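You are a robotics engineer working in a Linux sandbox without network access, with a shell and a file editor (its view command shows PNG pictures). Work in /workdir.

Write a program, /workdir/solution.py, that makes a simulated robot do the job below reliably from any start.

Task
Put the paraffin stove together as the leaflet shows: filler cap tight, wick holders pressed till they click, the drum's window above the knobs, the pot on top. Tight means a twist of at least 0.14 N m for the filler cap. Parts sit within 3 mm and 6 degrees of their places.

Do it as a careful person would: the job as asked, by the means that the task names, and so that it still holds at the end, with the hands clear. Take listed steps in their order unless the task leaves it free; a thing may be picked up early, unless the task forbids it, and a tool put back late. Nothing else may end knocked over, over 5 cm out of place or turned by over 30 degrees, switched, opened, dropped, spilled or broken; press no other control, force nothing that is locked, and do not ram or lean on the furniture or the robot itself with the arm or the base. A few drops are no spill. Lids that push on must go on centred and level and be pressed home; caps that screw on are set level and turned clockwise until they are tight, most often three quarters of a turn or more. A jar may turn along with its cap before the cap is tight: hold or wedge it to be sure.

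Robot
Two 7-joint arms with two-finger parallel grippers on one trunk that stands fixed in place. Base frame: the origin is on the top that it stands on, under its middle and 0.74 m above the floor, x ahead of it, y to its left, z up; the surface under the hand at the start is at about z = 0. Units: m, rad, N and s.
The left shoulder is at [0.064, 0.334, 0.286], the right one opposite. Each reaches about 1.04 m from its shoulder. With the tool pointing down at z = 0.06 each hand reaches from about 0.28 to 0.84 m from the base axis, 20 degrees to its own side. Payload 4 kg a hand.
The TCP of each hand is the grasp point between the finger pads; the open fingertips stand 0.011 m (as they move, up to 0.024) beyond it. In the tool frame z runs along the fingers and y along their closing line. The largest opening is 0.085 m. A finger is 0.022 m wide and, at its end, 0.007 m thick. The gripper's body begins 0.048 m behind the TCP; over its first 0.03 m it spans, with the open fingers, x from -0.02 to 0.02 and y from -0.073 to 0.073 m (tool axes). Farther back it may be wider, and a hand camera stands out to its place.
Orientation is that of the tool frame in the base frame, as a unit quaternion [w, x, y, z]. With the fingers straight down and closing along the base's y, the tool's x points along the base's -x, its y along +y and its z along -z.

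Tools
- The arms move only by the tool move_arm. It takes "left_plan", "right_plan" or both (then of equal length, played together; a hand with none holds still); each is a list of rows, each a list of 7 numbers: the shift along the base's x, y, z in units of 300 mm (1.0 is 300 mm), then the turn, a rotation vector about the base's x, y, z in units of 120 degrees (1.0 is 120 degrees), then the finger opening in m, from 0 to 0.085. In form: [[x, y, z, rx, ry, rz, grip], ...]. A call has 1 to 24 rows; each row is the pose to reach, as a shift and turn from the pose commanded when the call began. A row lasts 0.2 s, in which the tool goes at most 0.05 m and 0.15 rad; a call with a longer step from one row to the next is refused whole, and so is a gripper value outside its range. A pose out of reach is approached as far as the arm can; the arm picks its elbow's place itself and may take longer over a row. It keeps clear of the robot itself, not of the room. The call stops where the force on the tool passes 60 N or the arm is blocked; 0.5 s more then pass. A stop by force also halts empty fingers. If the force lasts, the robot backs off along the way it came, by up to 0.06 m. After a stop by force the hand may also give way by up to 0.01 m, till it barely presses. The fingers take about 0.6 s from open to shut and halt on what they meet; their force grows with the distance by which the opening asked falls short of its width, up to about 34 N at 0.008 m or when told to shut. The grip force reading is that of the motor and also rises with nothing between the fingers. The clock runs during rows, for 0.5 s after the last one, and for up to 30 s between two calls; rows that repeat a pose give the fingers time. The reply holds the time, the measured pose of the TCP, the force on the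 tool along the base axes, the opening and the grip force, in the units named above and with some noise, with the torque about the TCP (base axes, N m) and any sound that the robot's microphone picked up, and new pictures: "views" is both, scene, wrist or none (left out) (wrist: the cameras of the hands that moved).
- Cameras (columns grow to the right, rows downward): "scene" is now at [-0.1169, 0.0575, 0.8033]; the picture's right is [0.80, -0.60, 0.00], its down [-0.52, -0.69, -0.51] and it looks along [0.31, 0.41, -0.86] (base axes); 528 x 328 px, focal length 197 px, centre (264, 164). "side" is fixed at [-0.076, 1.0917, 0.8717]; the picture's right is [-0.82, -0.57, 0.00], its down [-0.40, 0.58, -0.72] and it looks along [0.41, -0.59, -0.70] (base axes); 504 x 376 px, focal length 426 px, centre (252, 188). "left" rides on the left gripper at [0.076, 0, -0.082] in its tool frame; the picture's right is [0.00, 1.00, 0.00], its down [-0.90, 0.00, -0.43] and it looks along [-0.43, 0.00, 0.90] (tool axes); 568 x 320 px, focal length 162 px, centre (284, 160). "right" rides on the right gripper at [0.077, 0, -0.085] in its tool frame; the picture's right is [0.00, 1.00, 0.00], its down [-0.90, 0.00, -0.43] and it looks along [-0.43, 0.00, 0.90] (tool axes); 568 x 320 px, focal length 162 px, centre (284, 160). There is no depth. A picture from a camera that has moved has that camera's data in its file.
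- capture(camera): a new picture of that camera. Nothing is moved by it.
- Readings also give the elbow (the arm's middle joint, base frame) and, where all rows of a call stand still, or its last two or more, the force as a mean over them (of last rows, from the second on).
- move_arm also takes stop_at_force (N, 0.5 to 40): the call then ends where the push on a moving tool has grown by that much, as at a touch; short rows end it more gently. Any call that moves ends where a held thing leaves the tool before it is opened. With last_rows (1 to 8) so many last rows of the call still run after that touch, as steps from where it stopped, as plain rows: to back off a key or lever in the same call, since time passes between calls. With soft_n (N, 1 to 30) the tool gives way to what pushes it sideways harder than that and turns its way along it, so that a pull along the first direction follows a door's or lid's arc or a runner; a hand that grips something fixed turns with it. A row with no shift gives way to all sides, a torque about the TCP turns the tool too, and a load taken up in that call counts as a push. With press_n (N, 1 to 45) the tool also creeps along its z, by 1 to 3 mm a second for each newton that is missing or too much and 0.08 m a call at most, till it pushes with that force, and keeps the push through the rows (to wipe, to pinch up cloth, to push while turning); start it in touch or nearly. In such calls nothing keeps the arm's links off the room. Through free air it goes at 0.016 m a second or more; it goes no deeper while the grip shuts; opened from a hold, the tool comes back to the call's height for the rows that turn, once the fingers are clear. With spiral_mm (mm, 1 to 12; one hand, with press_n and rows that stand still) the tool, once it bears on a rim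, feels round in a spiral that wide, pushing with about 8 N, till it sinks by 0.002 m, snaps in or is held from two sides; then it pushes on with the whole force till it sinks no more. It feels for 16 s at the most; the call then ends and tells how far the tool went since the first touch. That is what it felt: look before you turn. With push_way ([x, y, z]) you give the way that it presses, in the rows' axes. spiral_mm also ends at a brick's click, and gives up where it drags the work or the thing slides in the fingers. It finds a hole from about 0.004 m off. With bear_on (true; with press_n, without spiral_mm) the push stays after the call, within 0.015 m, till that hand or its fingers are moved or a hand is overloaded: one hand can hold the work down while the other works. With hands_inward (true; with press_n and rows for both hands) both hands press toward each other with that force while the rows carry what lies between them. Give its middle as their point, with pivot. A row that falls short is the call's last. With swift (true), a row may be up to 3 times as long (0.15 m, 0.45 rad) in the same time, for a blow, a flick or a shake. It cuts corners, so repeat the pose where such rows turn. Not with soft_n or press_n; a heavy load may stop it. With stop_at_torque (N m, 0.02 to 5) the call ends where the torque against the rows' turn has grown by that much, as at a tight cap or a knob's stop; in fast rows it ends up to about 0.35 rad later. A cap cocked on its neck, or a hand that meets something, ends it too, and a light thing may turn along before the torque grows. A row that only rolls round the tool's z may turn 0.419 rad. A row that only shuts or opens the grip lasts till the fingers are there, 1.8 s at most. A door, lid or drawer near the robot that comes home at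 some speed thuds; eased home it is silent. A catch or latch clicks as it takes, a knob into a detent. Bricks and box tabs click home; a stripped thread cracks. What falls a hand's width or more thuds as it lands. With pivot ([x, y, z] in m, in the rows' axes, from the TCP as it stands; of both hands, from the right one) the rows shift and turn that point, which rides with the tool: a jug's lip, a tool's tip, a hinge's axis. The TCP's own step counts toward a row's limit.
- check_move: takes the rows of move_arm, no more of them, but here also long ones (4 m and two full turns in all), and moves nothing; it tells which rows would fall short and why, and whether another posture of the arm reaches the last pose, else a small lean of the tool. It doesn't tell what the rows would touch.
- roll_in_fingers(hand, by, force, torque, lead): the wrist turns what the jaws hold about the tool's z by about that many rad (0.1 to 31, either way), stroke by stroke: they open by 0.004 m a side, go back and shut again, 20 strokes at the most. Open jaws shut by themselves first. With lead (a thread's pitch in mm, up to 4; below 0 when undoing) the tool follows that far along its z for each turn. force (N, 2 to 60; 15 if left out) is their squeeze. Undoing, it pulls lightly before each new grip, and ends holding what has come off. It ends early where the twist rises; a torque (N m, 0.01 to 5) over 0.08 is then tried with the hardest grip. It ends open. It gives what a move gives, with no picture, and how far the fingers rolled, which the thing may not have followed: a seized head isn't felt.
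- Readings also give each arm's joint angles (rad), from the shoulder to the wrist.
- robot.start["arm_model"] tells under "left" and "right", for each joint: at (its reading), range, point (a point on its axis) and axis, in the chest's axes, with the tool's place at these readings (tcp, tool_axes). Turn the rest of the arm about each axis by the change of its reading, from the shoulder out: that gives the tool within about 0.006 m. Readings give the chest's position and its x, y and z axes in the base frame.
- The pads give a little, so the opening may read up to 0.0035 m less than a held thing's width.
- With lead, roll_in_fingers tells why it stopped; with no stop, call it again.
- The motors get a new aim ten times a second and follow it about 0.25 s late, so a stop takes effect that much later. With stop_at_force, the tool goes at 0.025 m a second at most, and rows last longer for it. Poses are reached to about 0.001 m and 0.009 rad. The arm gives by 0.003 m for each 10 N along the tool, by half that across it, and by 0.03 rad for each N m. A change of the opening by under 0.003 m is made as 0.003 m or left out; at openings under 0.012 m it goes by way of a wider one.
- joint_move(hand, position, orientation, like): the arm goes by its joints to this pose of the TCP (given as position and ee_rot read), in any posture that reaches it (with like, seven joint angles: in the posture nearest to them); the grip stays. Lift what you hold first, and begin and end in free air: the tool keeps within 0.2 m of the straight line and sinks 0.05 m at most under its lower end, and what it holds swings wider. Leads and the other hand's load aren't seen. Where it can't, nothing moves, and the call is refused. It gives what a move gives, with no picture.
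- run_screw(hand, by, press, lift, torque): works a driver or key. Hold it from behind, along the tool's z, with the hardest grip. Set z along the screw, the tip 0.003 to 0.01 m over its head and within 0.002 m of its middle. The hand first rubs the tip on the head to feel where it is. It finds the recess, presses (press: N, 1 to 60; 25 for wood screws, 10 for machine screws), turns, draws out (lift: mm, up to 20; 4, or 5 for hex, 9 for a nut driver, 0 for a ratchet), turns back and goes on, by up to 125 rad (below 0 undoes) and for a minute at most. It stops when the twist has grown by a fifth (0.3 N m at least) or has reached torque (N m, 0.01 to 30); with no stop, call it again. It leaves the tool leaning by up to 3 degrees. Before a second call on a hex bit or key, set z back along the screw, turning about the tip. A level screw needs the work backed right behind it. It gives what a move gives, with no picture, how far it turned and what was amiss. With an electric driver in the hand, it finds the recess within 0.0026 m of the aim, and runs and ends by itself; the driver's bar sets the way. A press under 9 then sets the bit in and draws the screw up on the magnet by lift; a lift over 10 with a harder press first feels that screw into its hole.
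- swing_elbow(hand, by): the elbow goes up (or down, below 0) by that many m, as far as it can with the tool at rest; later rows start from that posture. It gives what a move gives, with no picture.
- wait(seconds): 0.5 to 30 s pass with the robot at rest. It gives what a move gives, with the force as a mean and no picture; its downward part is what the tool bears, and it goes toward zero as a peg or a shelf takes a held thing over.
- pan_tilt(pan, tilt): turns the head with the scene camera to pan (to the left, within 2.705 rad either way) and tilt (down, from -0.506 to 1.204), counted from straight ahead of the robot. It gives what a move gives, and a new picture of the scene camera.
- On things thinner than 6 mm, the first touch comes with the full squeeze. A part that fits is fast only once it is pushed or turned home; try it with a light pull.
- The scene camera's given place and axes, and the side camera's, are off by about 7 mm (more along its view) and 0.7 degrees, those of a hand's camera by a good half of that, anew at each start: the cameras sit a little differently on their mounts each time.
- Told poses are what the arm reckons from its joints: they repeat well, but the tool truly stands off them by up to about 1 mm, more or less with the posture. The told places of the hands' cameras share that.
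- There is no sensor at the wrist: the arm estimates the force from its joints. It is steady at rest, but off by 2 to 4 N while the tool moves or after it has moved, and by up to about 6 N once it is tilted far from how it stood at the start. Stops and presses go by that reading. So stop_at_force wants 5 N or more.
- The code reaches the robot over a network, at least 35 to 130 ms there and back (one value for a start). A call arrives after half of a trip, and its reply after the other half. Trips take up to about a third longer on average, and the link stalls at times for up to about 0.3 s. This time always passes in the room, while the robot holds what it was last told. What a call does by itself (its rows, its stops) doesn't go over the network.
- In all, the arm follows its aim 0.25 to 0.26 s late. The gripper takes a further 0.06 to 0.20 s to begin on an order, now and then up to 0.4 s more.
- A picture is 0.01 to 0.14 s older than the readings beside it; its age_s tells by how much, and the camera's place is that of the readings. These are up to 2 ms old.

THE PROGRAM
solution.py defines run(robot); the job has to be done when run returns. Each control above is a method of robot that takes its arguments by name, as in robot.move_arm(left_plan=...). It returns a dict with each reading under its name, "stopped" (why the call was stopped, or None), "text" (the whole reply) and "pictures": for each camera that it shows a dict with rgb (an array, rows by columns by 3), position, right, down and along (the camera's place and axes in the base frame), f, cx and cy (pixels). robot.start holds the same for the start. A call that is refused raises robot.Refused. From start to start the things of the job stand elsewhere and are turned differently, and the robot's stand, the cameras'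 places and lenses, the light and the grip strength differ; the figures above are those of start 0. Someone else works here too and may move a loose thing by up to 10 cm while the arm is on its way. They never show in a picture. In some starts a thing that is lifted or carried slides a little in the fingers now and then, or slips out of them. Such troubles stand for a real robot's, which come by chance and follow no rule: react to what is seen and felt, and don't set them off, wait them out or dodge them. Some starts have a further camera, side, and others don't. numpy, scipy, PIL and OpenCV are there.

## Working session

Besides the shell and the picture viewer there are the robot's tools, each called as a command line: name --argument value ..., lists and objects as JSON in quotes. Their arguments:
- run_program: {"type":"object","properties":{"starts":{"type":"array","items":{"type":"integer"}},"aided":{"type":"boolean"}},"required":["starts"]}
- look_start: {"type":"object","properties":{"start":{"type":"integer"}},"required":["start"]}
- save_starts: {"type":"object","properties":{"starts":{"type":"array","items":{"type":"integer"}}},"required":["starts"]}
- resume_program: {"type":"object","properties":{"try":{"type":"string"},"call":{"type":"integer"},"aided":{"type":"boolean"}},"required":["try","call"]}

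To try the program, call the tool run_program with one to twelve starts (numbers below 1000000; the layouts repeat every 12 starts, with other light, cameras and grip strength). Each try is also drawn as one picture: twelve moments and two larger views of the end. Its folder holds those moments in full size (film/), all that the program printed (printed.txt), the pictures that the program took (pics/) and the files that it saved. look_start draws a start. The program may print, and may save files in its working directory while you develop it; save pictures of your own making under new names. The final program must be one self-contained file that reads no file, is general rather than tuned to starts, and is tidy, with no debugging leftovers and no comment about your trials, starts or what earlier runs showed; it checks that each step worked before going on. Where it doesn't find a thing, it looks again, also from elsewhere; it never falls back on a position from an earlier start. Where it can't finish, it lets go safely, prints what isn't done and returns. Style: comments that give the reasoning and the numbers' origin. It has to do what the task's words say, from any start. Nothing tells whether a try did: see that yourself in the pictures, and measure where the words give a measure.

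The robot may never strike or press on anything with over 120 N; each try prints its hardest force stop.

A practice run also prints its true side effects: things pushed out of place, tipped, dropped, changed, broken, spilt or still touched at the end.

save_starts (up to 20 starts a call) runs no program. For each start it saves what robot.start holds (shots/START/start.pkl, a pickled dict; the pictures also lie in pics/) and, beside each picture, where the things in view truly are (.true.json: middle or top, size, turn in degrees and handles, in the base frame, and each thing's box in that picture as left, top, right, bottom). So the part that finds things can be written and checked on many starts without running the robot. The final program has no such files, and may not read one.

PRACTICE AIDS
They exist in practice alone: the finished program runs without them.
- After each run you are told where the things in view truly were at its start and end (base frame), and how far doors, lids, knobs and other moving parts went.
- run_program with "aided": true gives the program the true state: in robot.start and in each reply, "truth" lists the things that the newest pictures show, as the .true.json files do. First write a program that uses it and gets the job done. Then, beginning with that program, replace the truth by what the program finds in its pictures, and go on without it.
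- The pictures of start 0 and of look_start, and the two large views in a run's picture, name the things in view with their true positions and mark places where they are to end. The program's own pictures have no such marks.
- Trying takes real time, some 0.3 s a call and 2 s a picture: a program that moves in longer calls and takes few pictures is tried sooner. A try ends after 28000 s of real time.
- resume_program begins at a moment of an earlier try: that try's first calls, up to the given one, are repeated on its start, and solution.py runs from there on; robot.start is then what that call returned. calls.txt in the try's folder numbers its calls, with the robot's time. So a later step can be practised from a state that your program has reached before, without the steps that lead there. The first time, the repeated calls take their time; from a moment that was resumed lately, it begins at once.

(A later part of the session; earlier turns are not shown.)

```bash
cd /workdir; cat src/c_job.py
```

```text
# ---------------------------------------------------------------- the job

class Grip:
    """How a part is taken and seated.

    The grasp point lies `height` over its foot, `aside` of its axis and `lead` beyond the TCP.
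    The fingers read `width` on it and come with `opening`.  Its foot meets what it goes on
    at the height `entry` over the table, and is home at `seat`.
    """

    def __init__(self, height, lead, width, opening, entry, seat, aside=0.0):
        self.height, self.lead, self.width, self.opening = height, lead, width, opening
        self.entry, self.seat, self.aside = entry, seat, aside

    def poses(self, leans):
        """Tool poses in the part's frame, by (side and lean, yaw), and each row's lean."""
        rows = [(side, lean) for side in {self.aside, -self.aside} for lean in rad(leans)]
        return np.array([[pose(self.height * UP) @ facing(yaw, lean) @ pose((0, side, -self.lead)) for yaw in YAWS]
                         for side, lean in rows]), np.array(rows)[:, 1]


GRIPS = {
    "wick holder": Grip(0.022, 0.011, 0.031, 0.055, 0.078, 0.050),
    "filler cap": Grip(0.013, 0.0175, 0.0324, 0.054, 0.072, 0.067),     # it then screws down by 0.005
    "flame cap": Grip(0.040, 0.006, 0.0404, 0.064, 0.086, 0.055),
    "drum": Grip(0.095, 0.010, 0.004, 0.030, 0.0605, 0.050, aside=0.068),       # pinched by its wall
    "grate": Grip(0.014, 0.0125, 0.053, 0.072, 0.160, 0.151),     # by two opposite gaps between its spokes
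    "pot": Grip(0.084, 0.010, 0.053, 0.085, 0.173, 0.173),
}
LEANS = [0, -10, -20, -30, -40, 10, 20]
HOVER = 0.065
PITCH = 0.002 / (2 * np.pi)     # of the filler cap's thread, per rad
STEPS = ([("wick holder", tube) for tube in TUBES] + [("filler cap", NECK)] + [("flame cap", tube) for tube in TUBES]
         + [(kind, np.zeros(3)) for kind in ("drum", "grate", "pot")])


class Job:
    def __init__(self, robot):
        self.robot = robot
        self.hands = [Hand(robot, name) for name in ("left", "right")]
        self.room = Room(self.hands)
        self.things = self.room.things
        self.tank, self.hand, self.done, self.overviews = None, None, [], []

    # ------------------------------------------------ looking

    def park(self, hand):
        """Out to its own side and over everything on the table."""
        azimuth = -hand.side * rad(60)
        place = hand.shoulder * [1, 1, 0] + 0.33 * radial(azimuth) + 0.36 * UP
        if norm(hand.pose[:3, 3] - place) > 0.02:
            self.room.go(hand, pose(place) @ facing(azimuth + np.pi, 0), OPEN)

    def use(self, hand):
        if self.hand not in (None, hand):
            self.park(self.hand)
        self.hand = hand
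        if not hand.calibrated:
            self.calibrate(hand)

    def look(self, target, distance, **wishes):
        """A view of the target from the working hand, by the best pose that the arm gets to."""
        for _ in range(3):
            cost, T = self.room.lookout(self.hand, target, distance, **wishes)
            log("look", np.round(target, 3), distance, round(float(cost), 1), quiet=cost < 6)  #DEV
            if cost > 40:
                break
            try:
                self.room.go(self.hand, T, OPEN)
                return self.hand.view()
            except Trouble:
                self.room.failures.append((self.hand.name, T))
        raise Trouble("the hand can't get to where it would see")

    def head_view(self, pan):
        return View(self.hands[0].call("pan_tilt", pan=float(pan), tilt=1.0)["pictures"]["scene"])

    def calibrate(self, hand):
        """Finds how the camera really sits on the hand; it is told only to about 0.01 m.

        The tank stands still while the hand turns and sinks over it, so only one
        mount makes all views agree.  If they can't agree, the tank was moved.
        """
        tank, told = self.tank, hand.mount
        marks = np.vstack([0.06 * radial(rad([0, 90, 180, 270])), NECK, [[0, 0, 0.03]]]) + 0.05 * UP
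        marks[-1, 2] = top = max(t.place[2] + t.shape.height for t in riders(tank, self.things))
        seen = []

        def misses(x):
            hand.mount, tank.pose = told @ pose(x[:3], x[3:6]), upright((x[6], x[7], 0), x[8])
            return np.hstack([(v.project(apply(tank.pose, marks)) - pixels).ravel() for v, pixels in seen] + [30 * x[:6]])

        for distance, twist in [(0.30, 0.0), (0.28, 1.7), (0.17, 1.7), (0.17, -1.7), (0.28, -1.7)] * 3:
            view = self.look(apply(tank.pose, np.array([0.025, 0, top - 0.02])), distance, twist=twist)
            if not find(tank, self.things, [view], tank.place, 0.2, sink=0.01):
                log("calibrate: tank not found"); show(view, [tank], self.things, "nocal")  #DEV
                continue
            fit(tank, self.things, [view], [0.004, 0.004, 0.01, 0.02, 0.02, 0.02])
            seen.append((view, view.project(apply(tank.pose, marks))))
            while True:
                result = least_squares(misses, np.r_[np.zeros(6), tank.place[:2], yaw_of(tank.pose)])
                log("calibrate", len(seen), np.round(np.abs(result.fun).max(), 2), np.round(result.x, 4), quiet=np.abs(result.fun).max() < 1)  #DEV
                if np.abs(misses(result.x)).max() < 2.5 or len(seen) == 1:
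                    break
                seen.pop(0)
            self.room.carve([view])
            if len(seen) == 5:
                views = [v for v, _ in seen]
                fit(tank, self.things, views, [0.004, 0.004, 0, 0, 0, 0.02], hand)
                log("mount", np.round(hand.mount[:3, 3], 4), round(support([tank], self.things, views), 2))  #DEV
                hand.calibrated = True
                self.overviews += views
                return
        raise Trouble("the tank does not show clearly, or does not stand still")

    def spot_parts(self, views, near, reach):
        """Adds the parts still unknown that show within reach of a place; large ones first."""
        for kind in ("drum", "grate", "pot", "wick holder", "flame cap", "filler cap"):
            while sum(t.kind == kind for t in self.things) < sum(k == kind for k, _ in STEPS):
                part = Thing(kind, upright(near))
                if not find(part, self.things + [part], views, near, reach):
                    break
                self.things.append(part)
                log("found", kind, np.round(part.place, 3), round(support([part], self.things, views), 2), truth_error(part), quiet=truth_size(part) < 2)  #DEV
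        self.room.carve(views)

    def survey(self):
        """Finds the tank with the head, then the parts with a hand: on the trays, else round the tank."""
        views = [View(p, next((h for h in self.hands if h.name == name), None))
                 for name, p in self.robot.start["pictures"].items()]
        self.room.carve(views)
        for hand in self.hands:
            self.park(hand)
        views += [self.head_view(pan) for pan in (-0.7, 0.7)]
        if not len(colour_peaks("teal", 0.05, 0.18, views, 1)):
            views += [self.head_view(pan) for pan in (1.5, 0, -1.5)]
        self.room.carve(views)
        for place in colour_peaks("teal", 0.05, 0.18, views, 3):
            self.tank = Thing("tank", upright(place * [1, 1, 0]))
            self.things[:] = [self.tank]
            try:
                self.use(min(self.hands, key=lambda h: self.room.lookout(h, place, 0.3)[0]
                             + norm(h.shoulder - place)))
                break
            except Trouble as trouble:
                print("At a teal patch:", trouble)
        else:
            raise Trouble("the tank was not found")
        spots = [spot for spot in colour_peaks("tray", 0.0, 0.28, views + self.overviews, 4)
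                 if norm(spot - self.tank.place) < 0.7]
        log("trays", np.round(spots, 2)[:, :2].tolist())  #DEV
        for spot in spots + list(apply(self.tank.pose, 0.35 * radial(rad([0, 180, 60, 120, 240, 300])))):
            if len(self.things) <= len(STEPS):
                try:
                    self.spot_parts([self.look(spot, 0.3, twist=twist) for twist in (-0.9, 0.9)], spot, 0.27)
                except Trouble as trouble:
                    print("While looking for the parts:", trouble)
        show_map(self)  #DEV

    def track(self, thing, view):
        """Measures a standing thing anew, and whatever else the view shows to have been moved."""
        before = thing.pose  #DEV
        seen = follow(thing, self.things, [view])
        log("track" if seen else "LOST", thing.kind, np.round(thing.place, 3), "moved", np.round(1000 * (thing.place - before[:3, 3])[:2], 1), round(support(riders(thing, self.things), self.things, [view]), 2), truth_error(thing), quiet=seen and norm(thing.place - before[:3, 3]) < 0.002)  #DEV
        show(view, [t for t in self.things if t is thing or t.parent is not None], self.things, thing.kind if seen else "lost")  #DEV
        for other in self.things:
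            top = apply(other.pose, other.shape.height * UP + 0.02 * radial(rad([0, 120, 240])))
            if (other is not thing and other.parent is None and norm(view.eye - other.place) < 0.3
                    and view.shows(top, self.things).all() and not plausible(other, self.things, [view], 0.3)):
                before = other.pose  #DEV
                follow(other, self.things, [view])
                log("  other", other.kind, np.round(1000 * (other.place - before[:3, 3])[:2], 1), truth_error(other), quiet=norm(other.pose - before) < 1e-6)  #DEV
        return seen

    def seek(self, thing):
        """Looks for a thing that is not where it was: from over that place, then from round it."""
        place = thing.place * [1, 1, 0]
        for offset in [np.zeros(3)] + list(0.17 * radial(rad(np.arange(0, 360, 60)))):
            try:
                views = [self.look(place + offset, 0.3, twist=twist) for twist in (-0.9, 0.9)]
            except Trouble:
                continue
            if find(thing, self.things, views[1:] if thing is self.tank else views, place + offset, 0.25):
                return
        raise Trouble(f"the {thing.kind} was not found")

    def find_window(self, drum, side):
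        """Looks at the drum's wall from one side, then squarely at where the window is or may be."""
        views, found = [], False
        for _ in range(4):
            try:
                views.append(self.look(drum.place + 0.07 * radial(side) + 0.06 * UP, 0.17,
                                       way=unit(-radial(side) - 0.7 * UP)))
            except Trouble:
                side += rad(60)
                continue
            if not self.track(drum.parent or drum, views[-1]):
                raise Trouble("the drum is not where it was")
            again, found = found, read_window(drum, self.things, views[-1:])
            if not found:
                read_window(drum, self.things, views)
            show(views[-1], [drum], self.things, "window"); log("window", found, round(np.degrees(yaw_of(drum.pose)), 1), truth_error(drum))  #DEV
            last, side = side, yaw_of(drum.pose) - np.pi / 2
            if found and (again or abs(wrap(side - last)) < rad(20)):
                return views[-1]
        return None

    def check_hold(self, view):
        """Measures how the held part sits in the fingers, since it may sag or slide."""
        part = self.hand.held
        kept = part.local
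        options = [(support([part], self.things, [view]) + 0.12, kept)]     # a change has to earn its place
        for wide in (False, True):
            if wide:
                if best_of(options)[0] > 0.7:
                    break
                part.local = kept
                frame = self.hand.pose @ pose(GRIPS[part.kind].lead * UP)
                moves = grid(span(0.009, 0.0015), [0], span(0.012, 0.0015), [0], span(0.3, 0.05), [0])
                search(part, self.things, [view], moves, frame)
            fit(part, self.things, [view], [0.002] * 3 + [0.06, 0.06, 0.02 * (part.kind in PERIOD)])
            options.append((support([part], self.things, [view]) - 0.08 * wide, part.local))
        part.local = best_of(options)[1]
        log("hold", [round(float(s), 2) for s, _ in options], np.round(1000 * (part.local - kept)[:3, 3], 1), np.round(np.degrees(turn_of(part.local @ inv(kept))), 1), truth_error(part), truth_local(part), quiet=part.local is kept and truth_size(part) < 1.5)  #DEV

    # ------------------------------------------------ taking

    def seat(self, kind, where):
        """The pose in which a part is home, centred on what it goes over."""
        local = pose(where + GRIPS[kind].seat * UP)
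        under = {"flame cap": "wick holder", "grate": "drum", "pot": "grate"}.get(kind)
        for rider in self.done:
            if rider.kind == under and norm(rider.local[:2, 3] - where[:2]) < 0.01:
                # Nothing centres the pot: it goes midway between the grate's middle and the tank's.
                local[:2, 3] = rider.local[:2, 3] / (2 if kind == "pot" else 1)
        return self.tank.pose @ local

    def plan(self, part, seat):
        """The cheapest (cost, hand, tool pose in the part's frame) to take a part and put it on its seat."""
        grip, period = GRIPS[part.kind], PERIOD.get(part.kind, rad(10))
        grasps, leans = grip.poses(LEANS)
        barred = 1e3 * (np.abs(wrap(YAWS[:, None] - YAWS, period)) > 0.01)      # the turn that the part may get
        if part.kind == "grate":
            barred += 1e3 * (np.abs(wrap(YAWS, period)) > 0.01)
        options = []
        for hand in self.hands:
            take, put = part.pose @ grasps, seat @ grasps
            cost = (self.room.cost(hand, take, grip.opening, HOVER)[:, :, None]
                    + self.room.cost(hand, put, grip.width + 0.012, HOVER + 0.02, skip=part)[:, None, :]
                    + 0.15 * np.abs(hand.posture(take)[3][:, :, None] - hand.posture(put)[3][:, None, :])
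                    + (leans[:, None, None] / rad(18)) ** 2 + barred + 1.5 * (hand is not self.hand))
            row, yaw, _ = np.unravel_index(cost.argmin(), cost.shape)
            options.append((cost.min(), hand, grasps[row, yaw]))
            log("  plan", part.kind, hand.name, round(float(cost.min()), 1), "lean", round(np.degrees(leans[row])), "twist", np.round([hand.posture(take[row, yaw])[3], hand.posture(put[row, _])[3]], 1), quiet=True)  #DEV
        return min(options, key=lambda option: option[0])

    def approach(self, part, where):
        """Brings open fingers round the part in stages, seeing at each that it still stands there."""
        grip, grasp, stage = GRIPS[part.kind], None, 0
        for _ in range(16):
            if grasp is None:
                cost, hand, grasp = self.plan(part, self.seat(part.kind, where))
                log("plan", part.kind, hand.name, round(float(cost), 1), "lean", round(np.degrees(np.arccos(-grasp[2, 2]))), quiet=cost < 6)  #DEV
                if cost > 45:
                    raise Trouble(f"neither hand can take the {part.kind} to its place")
                self.use(hand)
                self.room.go(hand, raised(part.pose @ grasp, HOVER), grip.opening)
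                stage, free = 0, hand.reaches(part.pose @ grasp)
            elif stage < 2:
                hand.shift(raised(part.pose @ grasp, (HOVER, 0.036)[stage]))
            else:
                free = hand.lower(part.pose @ grasp) < 0.003
            before = part.pose
            seen = self.track(part, hand.view())
            moved = norm(part.place - before[:3, 3])
            if seen and free and stage == 2 and moved < 0.004:
                part.pose = before      # measured from above it is surer than from between the fingers
                return grasp
            if seen and free and moved < (0.0025 if stage else 0.005):
                stage += 1
                continue
            if stage:
                hand.shift(raised(hand.pose, before[2, 3] + grasp[2, 3] + HOVER - hand.pose[2, 3]))
            if not seen:
                self.seek(part)
            elif not free and moved < 0.004:
                self.room.failures.append((hand.name, before @ grasp))
            if part.kind == "drum" and (moved > 0.012 or not seen):
                self.find_window(part, yaw_of(part.pose) - np.pi / 2)
            if moved > 0.01 or not (seen and free):
                grasp = None
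            stage = 0
        raise Trouble(f"the fingers could not be brought round the {part.kind}")

    def take(self, part, where):
        grip = GRIPS[part.kind]
        grasp = self.approach(part, where)
        hand = self.hand
        hand.grip(0.0)
        if abs(hand.gap - grip.width) > min(0.004, grip.width / 2):
            gap = hand.gap
            self.room.failures.append((hand.name, hand.pose))
            hand.grip(grip.opening)
            hand.shift(raised(hand.pose, HOVER))
            raise Trouble(f"the fingers shut to {gap:.4f} m, which is not the {part.kind}'s width")
        part.attach(hand)
        part.local[1, 3] = inv(grasp)[1, 3]     # the fingers have centred it between them
        hand.held = part
        view = hand.view(); show(view, [part], self.things, "shut"); log("shut", hand.gap, round(support([part], self.things, [view]), 2), truth_error(part), truth_local(part), quiet=truth_size(part) < 1.5)  #DEV
        hand.move(line(hand.pose, raised(hand.pose, HOVER), 0.025))

    # ------------------------------------------------ seating

    def aim(self, part, where):
        """Carries the held part to just over its seat; returns the tool pose at which it is home."""
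        hand, grip = self.hand, GRIPS[part.kind]
        top = max(t.place[2] + t.shape.height for t in riders(self.tank, self.things))
        high = (grip.entry + 0.04 if part.kind == "filler cap" else top + 0.03) - grip.seat
        low = grip.entry + 0.006 - grip.seat
        turns = np.array([upright((0, 0, 0), a) for a in np.arange(0, 6.28, PERIOD.get(part.kind, rad(10)))])
        turn, height = None, high
        for _ in range(10):
            goals = self.seat(part.kind, where) @ turns @ inv(part.local)
            if turn is None:
                cost = (self.room.cost(hand, goals, grip.width + 0.012, high)
                        + 0.15 * np.abs(hand.posture(goals)[3] - hand.twist()))
                turn = cost.argmin()
                log("put", round(float(cost.min()), 1), "twist", round(float(hand.posture(goals[turn])[3]), 1), quiet=cost.min() < 6)  #DEV
                if cost.min() > 30:
                    raise Trouble(f"the {part.kind} can't be seated as it is held")
                self.room.go(hand, raised(goals[turn], high))
            else:
                hand.shift(raised(goals[turn], height))
            view = hand.view()
            self.check_hold(view)
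            if not self.track(self.tank, view):
                hand.shift(raised(goals[turn], high + 0.08))
                if not self.track(self.tank, hand.view()):
                    raise Trouble("the tank is not where it was")
                turn, height = None, high
                continue
            goal = self.seat(part.kind, where) @ turns[turn] @ inv(part.local)
            change = norm(apply(goal, part.local[:3, 3]) - apply(goals[turn], part.local[:3, 3]))
            if change > 0.004:      # something moved: rise, and wait till it stands still
                if height == low:
                    hand.shift(raised(hand.pose, high - low))
                turn, height = (None if change > 0.015 else turn), high
            elif height == high:
                height = low
                if not hand.reaches(goal):
                    self.room.failures.append((hand.name, goal))
                    turn, height = None, high
            else:
                if norm((goal - hand.pose)[:2, 3]) > 0.0006:
                    hand.shift(raised(goal, low))
                return goal
        raise Trouble(f"the {part.kind} could not be brought over its seat")

    def click_home(self):
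        """Presses a held wick holder, harder each time, till it clicks; that takes a little over 20 N."""
        hand = self.hand
        for force in (28, 34, 42):
            hand.move([hand.pose], rest=14, press_n=force, push_way=[0, 0, -1])
            clicked = "snap" in str(hand.reply.get("heard"))
            if clicked:
                break
        hand.move([hand.pose], rest=4, press_n=4, push_way=[0, 0, -1])     # eases off, so that the arm won't spring
        return clicked

    def put(self, part, where, feel):
        """Seats the held part and lets go; with `feel` it feels round for the way in if it meets a rim."""
        hand, grip = self.hand, GRIPS[part.kind]
        goal = self.aim(part, where)
        # A holder is in once it is 4 mm down its tube; the rest go all the way by themselves.
        allowed = grip.entry - grip.seat - 0.004 if part.kind == "wick holder" else 0.003
        left = hand.lower(raised(goal, -0.008)) - 0.008
        if left > allowed:
            left = hand.lower(raised(goal, -0.008)) - 0.008
        if left > allowed and feel and part.kind != "pot":
            hand.move([hand.pose], press_n=12, push_way=[0, 0, -1], spiral_mm=4)
            left = hand.pose[2, 3] - goal[2, 3]
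        log("down", part.kind, "left %.1f" % (1000 * left), "off", np.round(1000 * (hand.pose - goal)[:2, 3], 1), quiet=(0.006 < left < 0.012 if part.kind == "wick holder" else abs(left) < 0.0015))  #DEV
        clicked = part.kind != "wick holder" or left <= allowed and self.click_home()
        if left > allowed or not clicked:
            hand.shift(raised(hand.pose, grip.entry - grip.seat + 0.02))
            raise Trouble(f"the {part.kind} did not go home")
        self.let_go()
        part.pose = upright([*part.place[:2], grip.seat], yaw_of(part.pose))
        part.attach(self.tank)

    def let_go(self):
        hand = self.hand
        part, hand.held = hand.held, None
        part.attach(None)
        hand.grip(min(GRIPS[part.kind].width + 0.016, OPEN))
        hand.shift(raised(hand.pose, HOVER))

    def inspect(self, part, where):
        """Measures a part on the stove; it has to be well within the task's 3 mm and 6 degrees.

        The camera looks aslant, so a part that sits too high shows as standing aside.
        """
        view = self.find_window(part, yaw_of(self.tank.pose) - np.pi / 2) if part.kind == "drum" else self.hand.view()
        if view is None:
            raise Trouble("the drum's window is not seen over the knobs")
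        fit(self.tank, self.things, [view], [0.002, 0.002, 0, 0, 0, 0.01])
        fit(part, self.things, [view], [0.002, 0.002, 0, 0, 0, 0.02 * (part.kind in PERIOD)])
        off = inv(self.seat(part.kind, where)) @ part.pose
        turned = abs(wrap(yaw_of(off), PERIOD[part.kind])) if part.kind in PERIOD else 0
        log("inspect", part.kind, np.round(1000 * off[:2, 3], 1), "turn %.1f" % np.degrees(turned), round(support([part], self.things, [view]), 2), truth_error(part), quiet=norm(off[:2, 3]) < 0.0018 and turned < 0.035 and truth_size(part) < 1.5)  #DEV
        show(view, riders(self.tank, self.things), self.things, "inspect")  #DEV
        if not plausible(part, self.things, [view], 0.35):
            raise Trouble(f"the {part.kind} is not seen on its seat")
        if norm(off[:2, 3]) > 0.003 or turned > rad(4):
            raise Trouble(f"the {part.kind} sits {1000 * norm(off[:2, 3]):.1f} mm and "
                          f"{np.degrees(turned):.0f} degrees off its seat")

    def plan_stroke(self, cap):
        """The hand, its pose in the cap's frame and the clockwise turn of the best screwing stroke."""
        grasps, leans = GRIPS[cap.kind].poses(LEANS)
        options = []
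        for hand in self.hands:
            cost = self.room.cost(hand, cap.pose @ grasps, 0.048, HOVER)
            for steps in (3, 6, 9, 12):
                worst = np.max([np.roll(cost, k, axis=1) for k in range(steps + 1)], axis=0)
                total = worst + (leans[:, None] / rad(15)) ** 2 + 24 / steps + 1.5 * (hand is not self.hand)
                row, yaw = np.unravel_index(total.argmin(), total.shape)
                options.append((total.min(), hand, grasps[row, yaw], steps * YAWS[1]))
        cost, hand, grasp, sweep = min(options, key=lambda option: option[0])
        log("stroke", hand.name, round(float(cost), 1), "lean", round(np.degrees(np.arccos(-grasp[2, 2]))), round(np.degrees(sweep)))  #DEV
        if cost > 40:
            raise Trouble("neither hand can turn the filler cap")
        return hand, grasp, sweep

    def tighten(self, cap):
        """Screws the filler cap down in strokes, till it is measured to bear over 0.2 N m.

        The torque reading wanders by up to 0.3 N m while the arm moves, so a stop proves nothing.
        It is followed by a short twist; the reading at rest, less that with open fingers, is sure.
        """
        hand, grasp, sweep = self.plan_stroke(cap)
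        self.use(hand)
        self.room.go(hand, raised(cap.pose @ grasp, HOVER), 0.05)
        self.track(self.tank, hand.view())
        hand.shift(raised(cap.pose @ grasp, 0.02))
        turned, borne, stopped = 0.0, 0.0, None
        while borne < 0.2:
            if turned > rad(1300):
                raise Trouble("the filler cap does not get tight")
            cap.local = upright(NECK + max(0.067 - PITCH * turned, 0.062) * UP, yaw_of(cap.local))
            axis, stroke = cap.pose, rad(20) if stopped else sweep
            hand.shift(axis @ grasp)
            hand.grip(0.0)
            arc = [axis @ upright(-PITCH * a * UP, -a) @ grasp for a in stroke * eased(stroke / 0.12)]
            stopped = hand.move(arc, **{} if stopped else {"stop_at_torque": 0.3})
            angle, holding = -yaw_of(hand.pose @ inv(axis @ grasp)), hand.torque
            hand.grip(0.048)
            turned, borne = turned + angle, hand.torque - holding
            borne = abs(borne)
            hand.move([axis @ upright((0, 0, 0), -a) @ grasp for a in angle * (1 - eased(angle / 0.12))])
            view = hand.view()
            fit(self.tank, self.things, [view], [0.002, 0.002, 0, 0, 0, 0.01])
            log("  turn", round(np.degrees(angle)), round(np.degrees(turned)), bool(stopped), holding, round(borne, 2), truth_yaw(cap), truth_error(self.tank), quiet=not stopped and borne < 0.1)  #DEV
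        hand.shift(raised(hand.pose, HOVER))

    # ------------------------------------------------ the whole

    def mount(self, kind, where):
        free = [t for t in self.things if t.kind == kind and t not in self.done]
        if not free:
            raise Trouble(f"no {kind} was found")
        part = min(free, key=lambda t: self.plan(t, self.seat(kind, where))[0])
        if kind == "drum":
            self.use(self.plan(part, self.seat(kind, where))[1])
            away = self.hand.shoulder - part.place
            self.find_window(part, np.arctan2(away[1], away[0]))
        for attempt in range(5):
            try:
                if not self.hand.held:
                    self.take(part, where)
                self.put(part, where, feel=attempt > 0)
                self.inspect(part, where)
                break
            except Trouble as trouble:
                print(f"Trying again: {trouble}.")
                show(self.hand.view(), [part], self.things, "trouble"); log("TROUBLE", trouble, truth_error(part))  #DEV
        else:
            raise Trouble(f"the {kind} could not be seated")
        if kind == "filler cap":
            self.tighten(part)
        self.done.append(part)
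        self.room.failures.clear()


def run(robot):
    robot = Spy(robot)  #DEV
    job = Job(robot)
    try:
        job.survey()
        for kind, where in STEPS:
            job.mount(kind, where)
        print("The stove is together.")
    except Trouble as trouble:
        print(f"Stopped: {trouble}. Not done:", ", ".join(kind for kind, _ in STEPS[len(job.done):]))
    for hand in job.hands:
        job.park(hand)
    dev_end(job)  #DEV
```

```bash
cd /workdir; sed -n 1,340p src/a_vision.py
```

```text
"""Puts the paraffin stove together in the leaflet's order.

Every thing has a model of its edges.  A hand's camera fits these models to
its pictures: on the trays, in the fingers and on the stove.  A planner picks
the hand, turn and lean that reach a part and its seat without touching
anything else.  Units are m, rad and N; poses are 4 x 4 matrices.
"""
import cv2
import numpy as np
from scipy.ndimage import distance_transform_edt
from scipy.optimize import least_squares
from scipy.spatial.transform import Rotation

UP = np.array([0.0, 0.0, 1.0])
rad = np.radians
norm = np.linalg.norm


class Trouble(Exception):
    """A step did not work; the text says what was seen or felt."""


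# ---------------------------------------------------------------- poses

def pose(place=(0, 0, 0), turn=(0, 0, 0)):
    """The pose at a place, turned by a rotation vector."""
    T = np.eye(4)
    T[:3, :3] = cv2.Rodrigues(np.array(turn, float))[0]
    T[:3, 3] = place
    return T


def upright(place, yaw=0.0):
    return pose(place, (0, 0, yaw))


def inv(T):
    return np.linalg.inv(T)


def apply(T, points):
    return points @ T[:3, :3].T + T[:3, 3]


def yaw_of(T):
    return np.arctan2(T[1, 0] - T[0, 1], T[0, 0] + T[1, 1])


def tilt_of(T):
    return np.arccos(np.clip(T[2, 2], -1, 1))


def turn_of(T):
    return Rotation.from_matrix(T[:3, :3]).as_rotvec()


def wrap(angle, period=2 * np.pi):
    return (angle + period / 2) % period - period / 2


def radial(angle):
    angle = np.asarray(angle, float)
    return np.stack([np.cos(angle), np.sin(angle), 0 * angle], -1)


def unit(v):
    return v / np.maximum(norm(v, axis=-1, keepdims=True), 1e-12)


def best_of(options):
    """That one of the tuples whose first item is the greatest."""
    return max(options, key=lambda option: option[0])


def grid(*axes):
    return np.stack(np.meshgrid(*axes, indexing="ij"), -1).reshape(-1, len(axes))


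def span(half, step):
    n = int(round(half / step))
    return np.arange(-n, n + 1) * step


# ---------------------------------------------------------------- shapes

# An edge's contrast: weights on (red, green, blue) whose sum is larger inside
# the edge than outside.  ANY is for edges whose sign depends on the light.
ANY = np.zeros(3)
LIGHT = np.array([0.58, 0.58, 0.58])
WHITE = np.array([0.3, 0.3, 0.9])
BRASS = np.array([1.0, 0.0, -0.6])      # against enamel, even in a highlight
NO_BLUE = np.array([0.3, 0.0, -1.1])    # brass against tray and table
TEAL = np.array([-1.2, 0.3, 0.3])


class Shape:
    """The edges and the bulk of a thing, in its own frame (origin at its foot).

    lathes: turned bodies as (x, y, bore, outline's contrast, [(r, z), ...]),
        the outer profile from the foot up.
    rings: level circles that show as edges, (x, y, r, z, contrast).
    lines: other edges, (points, outward directions, contrast, test); the test
        tells from the direction to the eye where a point shows.
    """

    def __init__(self, lathes, rings, lines=(), bulk=()):
        self.lathes, self.rings, self.lines = lathes, rings, lines
        solids = list(bulk)
        for x, y, bore, _, profile in lathes:
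            for (r0, z0), (r1, z1) in zip(profile, profile[1:]):
                n = 1 + int(abs(r1 - r0) / 0.003)
                r, z = np.linspace(r0, r1, n + 1), np.linspace(z0, z1, n + 1)
                solids += [(x, y, bore, min(r[i:i + 2]), z[i], z[i + 1]) for i in range(n) if z1 > z0]
        self.solids = np.array(solids)      # upright tubes: x, y, inner r, outer r, foot, top
        self.radius = (norm(self.solids[:, :2], axis=1) + self.solids[:, 3]).max()
        self.height = self.solids[:, 5].max()

    def edges(self, eye, step):
        """Rows of (point, tangent, outward direction, contrast) as seen from the eye."""
        rows = [np.zeros((0, 12))]

        def add(point, tangent, out, contrast):
            rows.append(np.hstack(np.broadcast_arrays(point, tangent, out, contrast)))

        def circle(r):
            n = max(16, int(2 * np.pi * r / step))
            return radial(np.arange(n) * 2 * np.pi / n)

        for x, y, r, z, contrast in self.rings:
            out = circle(r)
            add([x, y, z] + r * out, np.cross(UP, out), out, contrast)
        for x, y, _, contrast, profile in self.lathes:
            if contrast is None:
                continue
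            e = eye - [x, y, 0]
            below = (0.0, -1.0)
            for (r0, z0), (r1, z1) in zip(profile, profile[1:]):
                face = (z1 - z0, r0 - r1)   # the band's normal: outward and upward parts
                # A corner of the profile is outline where one of its two faces looks at the eye.
                out = circle(r0)
                front = [nr * (out @ e - r0) + nz * (e[2] - z0) > 0 for nr, nz in (below, face)]
                out = out[front[0] != front[1]]
                add([x, y, z0] + r0 * out, np.cross(UP, out), out, contrast)
                below = face
                # The band itself is outline along the two lines where the view grazes it.
                cosine = (r0 - face[1] / max(face[0], 1e-9) * (e[2] - z0)) / max(norm(e[:2]), 1e-9)
                n = int((z1 - z0) / step + 0.5)
                if abs(cosine) < 0.9 and n:
                    t = (np.arange(n)[:, None] + 0.5) / n
                    for out in radial(np.arctan2(e[1], e[0]) + np.arccos(cosine) * np.array([-1, 1])):
                        along = (r1 - r0) * out + (z1 - z0) * UP
                        add([x, y, z0] + r0 * out + t * along, unit(along), out, contrast)
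        for points, out, contrast, test in self.lines:
            keep = test(unit(eye - points), points, out) & (np.arange(len(points)) % max(1, round(step / 0.001)) == 0)
            add(points[keep], unit(np.gradient(points, axis=0))[keep], out[keep], contrast)
        return np.vstack(rows)

    def hides(self, points, eye):
        """Which of the points have some of this body between them and the eye."""
        x, y, inner, outer, foot, top = self.solids.T[:, :, None]
        ray = eye - points
        rise = np.where(np.abs(ray[:, 2]) < 1e-6, 1e-6, ray[:, 2])
        ends = (foot + 3e-4 - points[:, 2]) / rise, (top - 3e-4 - points[:, 2]) / rise
        t0, t1 = np.maximum(np.minimum(*ends), 0), np.minimum(np.maximum(*ends), 1)
        px, py = points[:, 0] - x, points[:, 1] - y
        nearest = -(px * ray[:, 0] + py * ray[:, 1]) / np.maximum((ray[:, :2] ** 2).sum(1), 1e-12)
        r0, r1, least = (np.hypot(px + t * ray[:, 0], py + t * ray[:, 1])
                         for t in (t0, t1, np.clip(nearest, t0, np.maximum(t0, t1))))
        return ((t1 > t0) & (least < outer - 3e-4) & (np.maximum(r0, r1) > inner + 3e-4)).any(0)

    def distance(self, points):
        """How far the points (of any array shape) lie outside this body."""
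        best = np.full(points.shape[:-1], np.inf)
        for x, y, inner, outer, foot, top in self.solids:
            r = np.hypot(points[..., 0] - x, points[..., 1] - y)
            side = np.maximum(r - outer, inner - r) if inner else r - outer
            level = np.maximum(points[..., 2] - top, foot - points[..., 2])
            outside = np.hypot(np.maximum(side, 0), np.maximum(level, 0))
            best = np.minimum(best, outside + np.minimum(np.maximum(side, level), 0))
        return best


def stretch(a, b):
    """Points a millimetre apart from a to b."""
    return np.linspace(a, b, int(norm(np.subtract(b, a)) / 0.001) + 2)


# All sizes below were measured on close pictures of the things.
TUBES = 0.037 * radial(rad([90, 210, 330]))
NECK = np.array([0.126, 0.0, 0.0])
TRAY_FLOOR = 0.006


def tank_shape(x0=-0.091, x1=0.157, half=0.0867, corner=0.035, top=0.0473):
    """Origin under the middle of the brass ring, x toward the filler neck, knobs at -y."""
    centres = np.array([[x1 - corner, half - corner, top], [x0 + corner, half - corner, top],
                        [x0 + corner, corner - half, top], [x1 - corner, corner - half, top]])
    points, outs = [], []
    for i, centre in enumerate(centres):
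        arc = radial(rad(90 * i + np.linspace(1, 89, 46)))
        side = stretch(centre, centres[(i + 1) % 4])
        outs += [arc, np.tile(radial(rad(90 * i + 90)), (len(side), 1))]
        points += [centre + corner * arc, side + corner * outs[-1]]
    # The top's border is a sharp edge only where the wall under it faces away.
    border = (np.vstack(points), np.vstack(outs), TEAL, lambda eye, _, out: (eye * out).sum(1) < -0.05)
    lathes = [(x, y, 0, None, [(0.010, 0.05), (0.010, 0.078)]) for x, y, _ in TUBES]
    lathes += [(0, 0, 0.062, None, [(0.0645, 0.05), (0.0645, 0.0605)]),
               (NECK[0], 0, 0, None, [(0.016, 0.05), (0.016, 0.0604), (0.010, 0.0604), (0.010, 0.072)])]
    rings = [(0, 0, 0.0645, 0.0605, BRASS), (0, 0, 0.062, 0.0605, -BRASS),
             (NECK[0], 0, 0.010, 0.072, BRASS), (NECK[0], 0, 0.016, 0.0604, BRASS)]
    rings += [(x, y, 0.010, 0.078, BRASS) for x, y, _ in TUBES]
    bulk = [(x, y, 0, corner, 0, top) for x, y, _ in centres]
    bulk += [(x, 0, 0, half, 0, top) for x in (x0 + half, x1 - half)]
    return Shape(lathes, rings, [border], bulk)


def drum_shape(width=0.021, low=0.033, high=0.065):
    """The window's two dark panes lie at -y; they are `width` to each side, from `low` to `high`."""
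    def on_wall(a, b):
        s, z = stretch(a, b).T
        return 0.070 * radial(s / 0.070 - np.pi / 2) + z[:, None] * UP

    def facing(eye, points, _):
        return (eye * unit(points * [1, 1, 0])).sum(1) > 0.2

    lines = []
    for sign, z in ((-1, low), (1, high)):
        side = on_wall((sign * width, low), (sign * width, high))
        level = on_wall((-width, z), (width, z))
        lines += [(side, sign * unit(np.cross(UP, side)), -LIGHT, facing),
                  (level, np.tile(sign * UP, (len(level), 1)), -LIGHT, facing)]
    return Shape([(0, 0, 0.0665, ANY, [(0.070, 0), (0.070, 0.110)])],
                 [(0, 0, 0.070, 0.110, LIGHT), (0, 0, 0.0665, 0.110, -LIGHT), (0, 0, 0.0665, 0, ANY)], lines)


def grate_shape(half=0.0036, hub=0.0187, inner=0.0568):
    """A ring whose lip sinks into the drum, and six spokes, one of them along x."""
    lines = []
    for k in range(6):
        for sign in (-1, 1):
            out = sign * radial(rad(60 * k + 90))
            points = stretch(0.024 * radial(rad(60 * k)), 0.050 * radial(rad(60 * k))) + half * out + 0.022 * UP
            lines.append((points, np.tile(out, (len(points), 1)), ANY, lambda eye, *_: eye[:, 2] > 0))
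    spokes = [(*(r * radial(rad(60 * k)))[:2], 0, half + 0.0005, 0.012, 0.022)
              for k in range(6) for r in np.arange(0.022, inner, 0.007)]
    return Shape([(0, 0, inner, None, [(0.064, 0), (0.064, 0.009), (0.072, 0.009), (0.072, 0.022)])],
                 [(0, 0, r, 0.022, ANY) for r in (0.072, inner, hub)],
                 lines, [(0, 0, 0, hub, 0.012, 0.022)] + spokes)


SHAPES = {
    "tank": tank_shape(),
    "wick holder": Shape(
        [(0, 0, 0.0117, NO_BLUE, [(0.0204, 0), (0.0204, 0.0048), (0.016, 0.007), (0.016, 0.030)]),
         (0, 0, 0.0117, None, [(0.0151, 0.030), (0.0151, 0.036)])],
        [(0, 0, 0.0151, 0.036, WHITE), (0, 0, 0.0117, 0.036, -WHITE)]),
    "filler cap": Shape(
        [(0, 0, 0, NO_BLUE, [(0.0164, 0), (0.0164, 0.0177), (0.0143, 0.021)])],
        [(0, 0, 0.0143, 0.021, ANY)]),
    "flame cap": Shape(
        [(0, 0, 0, ANY, [(0.0205, 0), (0.0205, 0.0543)])],
        [(0, 0, 0.0205, 0.0543, ANY)]),
    "drum": drum_shape(),
    "grate": grate_shape(),
    "pot": Shape(
        [(0, 0, 0, ANY, [(0.0274, 0), (0.0365, 0.0143), (0.0388, 0.0335), (0.0342, 0.0538),
                         (0.0257, 0.0698), (0.0269, 0.0921)]),
         (0, 0, 0, None, [(0.0089, 0.0921), (0.0089, 0.108)])],
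        [(0, 0, 0.0269, 0.0921, ANY), (0, 0, 0.0089, 0.108, ANY)]),
}
# A material that each thing must show, on a circle (r, z) round its axis.
MARKS = {"tank": ("teal", 0.080, 0.05), "wick holder": ("brass", 0.0185, 0.005),
         "filler cap": ("brass", 0.008, 0.021), "flame cap": ("grey", 0.012, 0.055),
         "drum": (None, 0, 0), "grate": ("dark", 0.0645, 0.022), "pot": ("dark", 0.018, 0.092)}
# After what turn about its axis a thing looks the same; 0 for any.
PERIOD = {"tank": 2 * np.pi, "drum": 2 * np.pi, "grate": np.pi / 3}


def finger_tip(gap):
    """How far the fingertips stand beyond the TCP: they swing on links of 0.057 m."""
    return np.sqrt(0.057 ** 2 - (gap / 2 - 0.005) ** 2) - 0.032


def finger_boxes(gap):
    """The fingers and the palm as boxes (low corner, high corner) in the tool frame."""
    y, tip = gap / 2, finger_tip(gap)
    one = [((-0.011, y, tip - 0.038), (0.011, y + 0.008, tip)),
           ((-0.0135, y, tip - 0.06), (0.0135, y + 0.026, tip - 0.036)),
           ((-0.02, min(y, 0.02), -0.10), (0.02, max(y + 0.033, 0.064), tip - 0.048))]
    other = [((a[0], -b[1], a[2]), (b[0], -a[1], b[2])) for a, b in one]
    return np.array(one + other + [((-0.0375, -0.043, -0.13), (0.0375, 0.043, -0.066))])


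class Thing:
    """A thing in the room.  It stands free, or rides on a parent: a hand or the tank."""

    def __init__(self, kind, local, parent=None):
        self.kind, self.shape, self.local, self.parent = kind, SHAPES[kind], local, parent

    @property
    def pose(self):
        return self.local if self.parent is None else self.parent.pose @ self.local

    @pose.setter
    def pose(self, T):
        self.local = T if self.parent is None else inv(self.parent.pose) @ T

    @property
    def place(self):
        return self.pose[:3, 3]

    def attach(self, parent):
        T = self.pose
        self.parent = parent
        self.pose = T


# ---------------------------------------------------------------- pictures

# Least and most red/green, blue/green and green.  Ratios ignore light and
# shade; the bounds leave room for a colour cast of about 6 %.
MATERIALS = {
    "table": ((0.68, 0.72, 35), (0.92, 0.97, 256)),
    "tray": ((0.98, 0.64, 35), (1.2, 0.88, 256)),
    "teal": ((0.0, 0.7, 25), (0.66, 1.2, 256)),
    "brass": ((0.9, 0.0, 20), (2.5, 0.62, 257)),
    "grey": ((0.84, 0.87, 20), (1.08, 1.2, 257)),
    "dark": ((0.8, 0.87, 10), (1.1, 1.25, 140)),
}


def told_pose(picture):
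    T = np.eye(4)
    T[:3] = np.array([picture[k] for k in ("right", "down", "along", "position")]).T
    T[:3, :3] = Rotation.from_matrix(T[:3, :3]).as_matrix()
    return T


def sample(image, pixels):
    """The image's values at pixel positions of any array shape; zero outside."""
```

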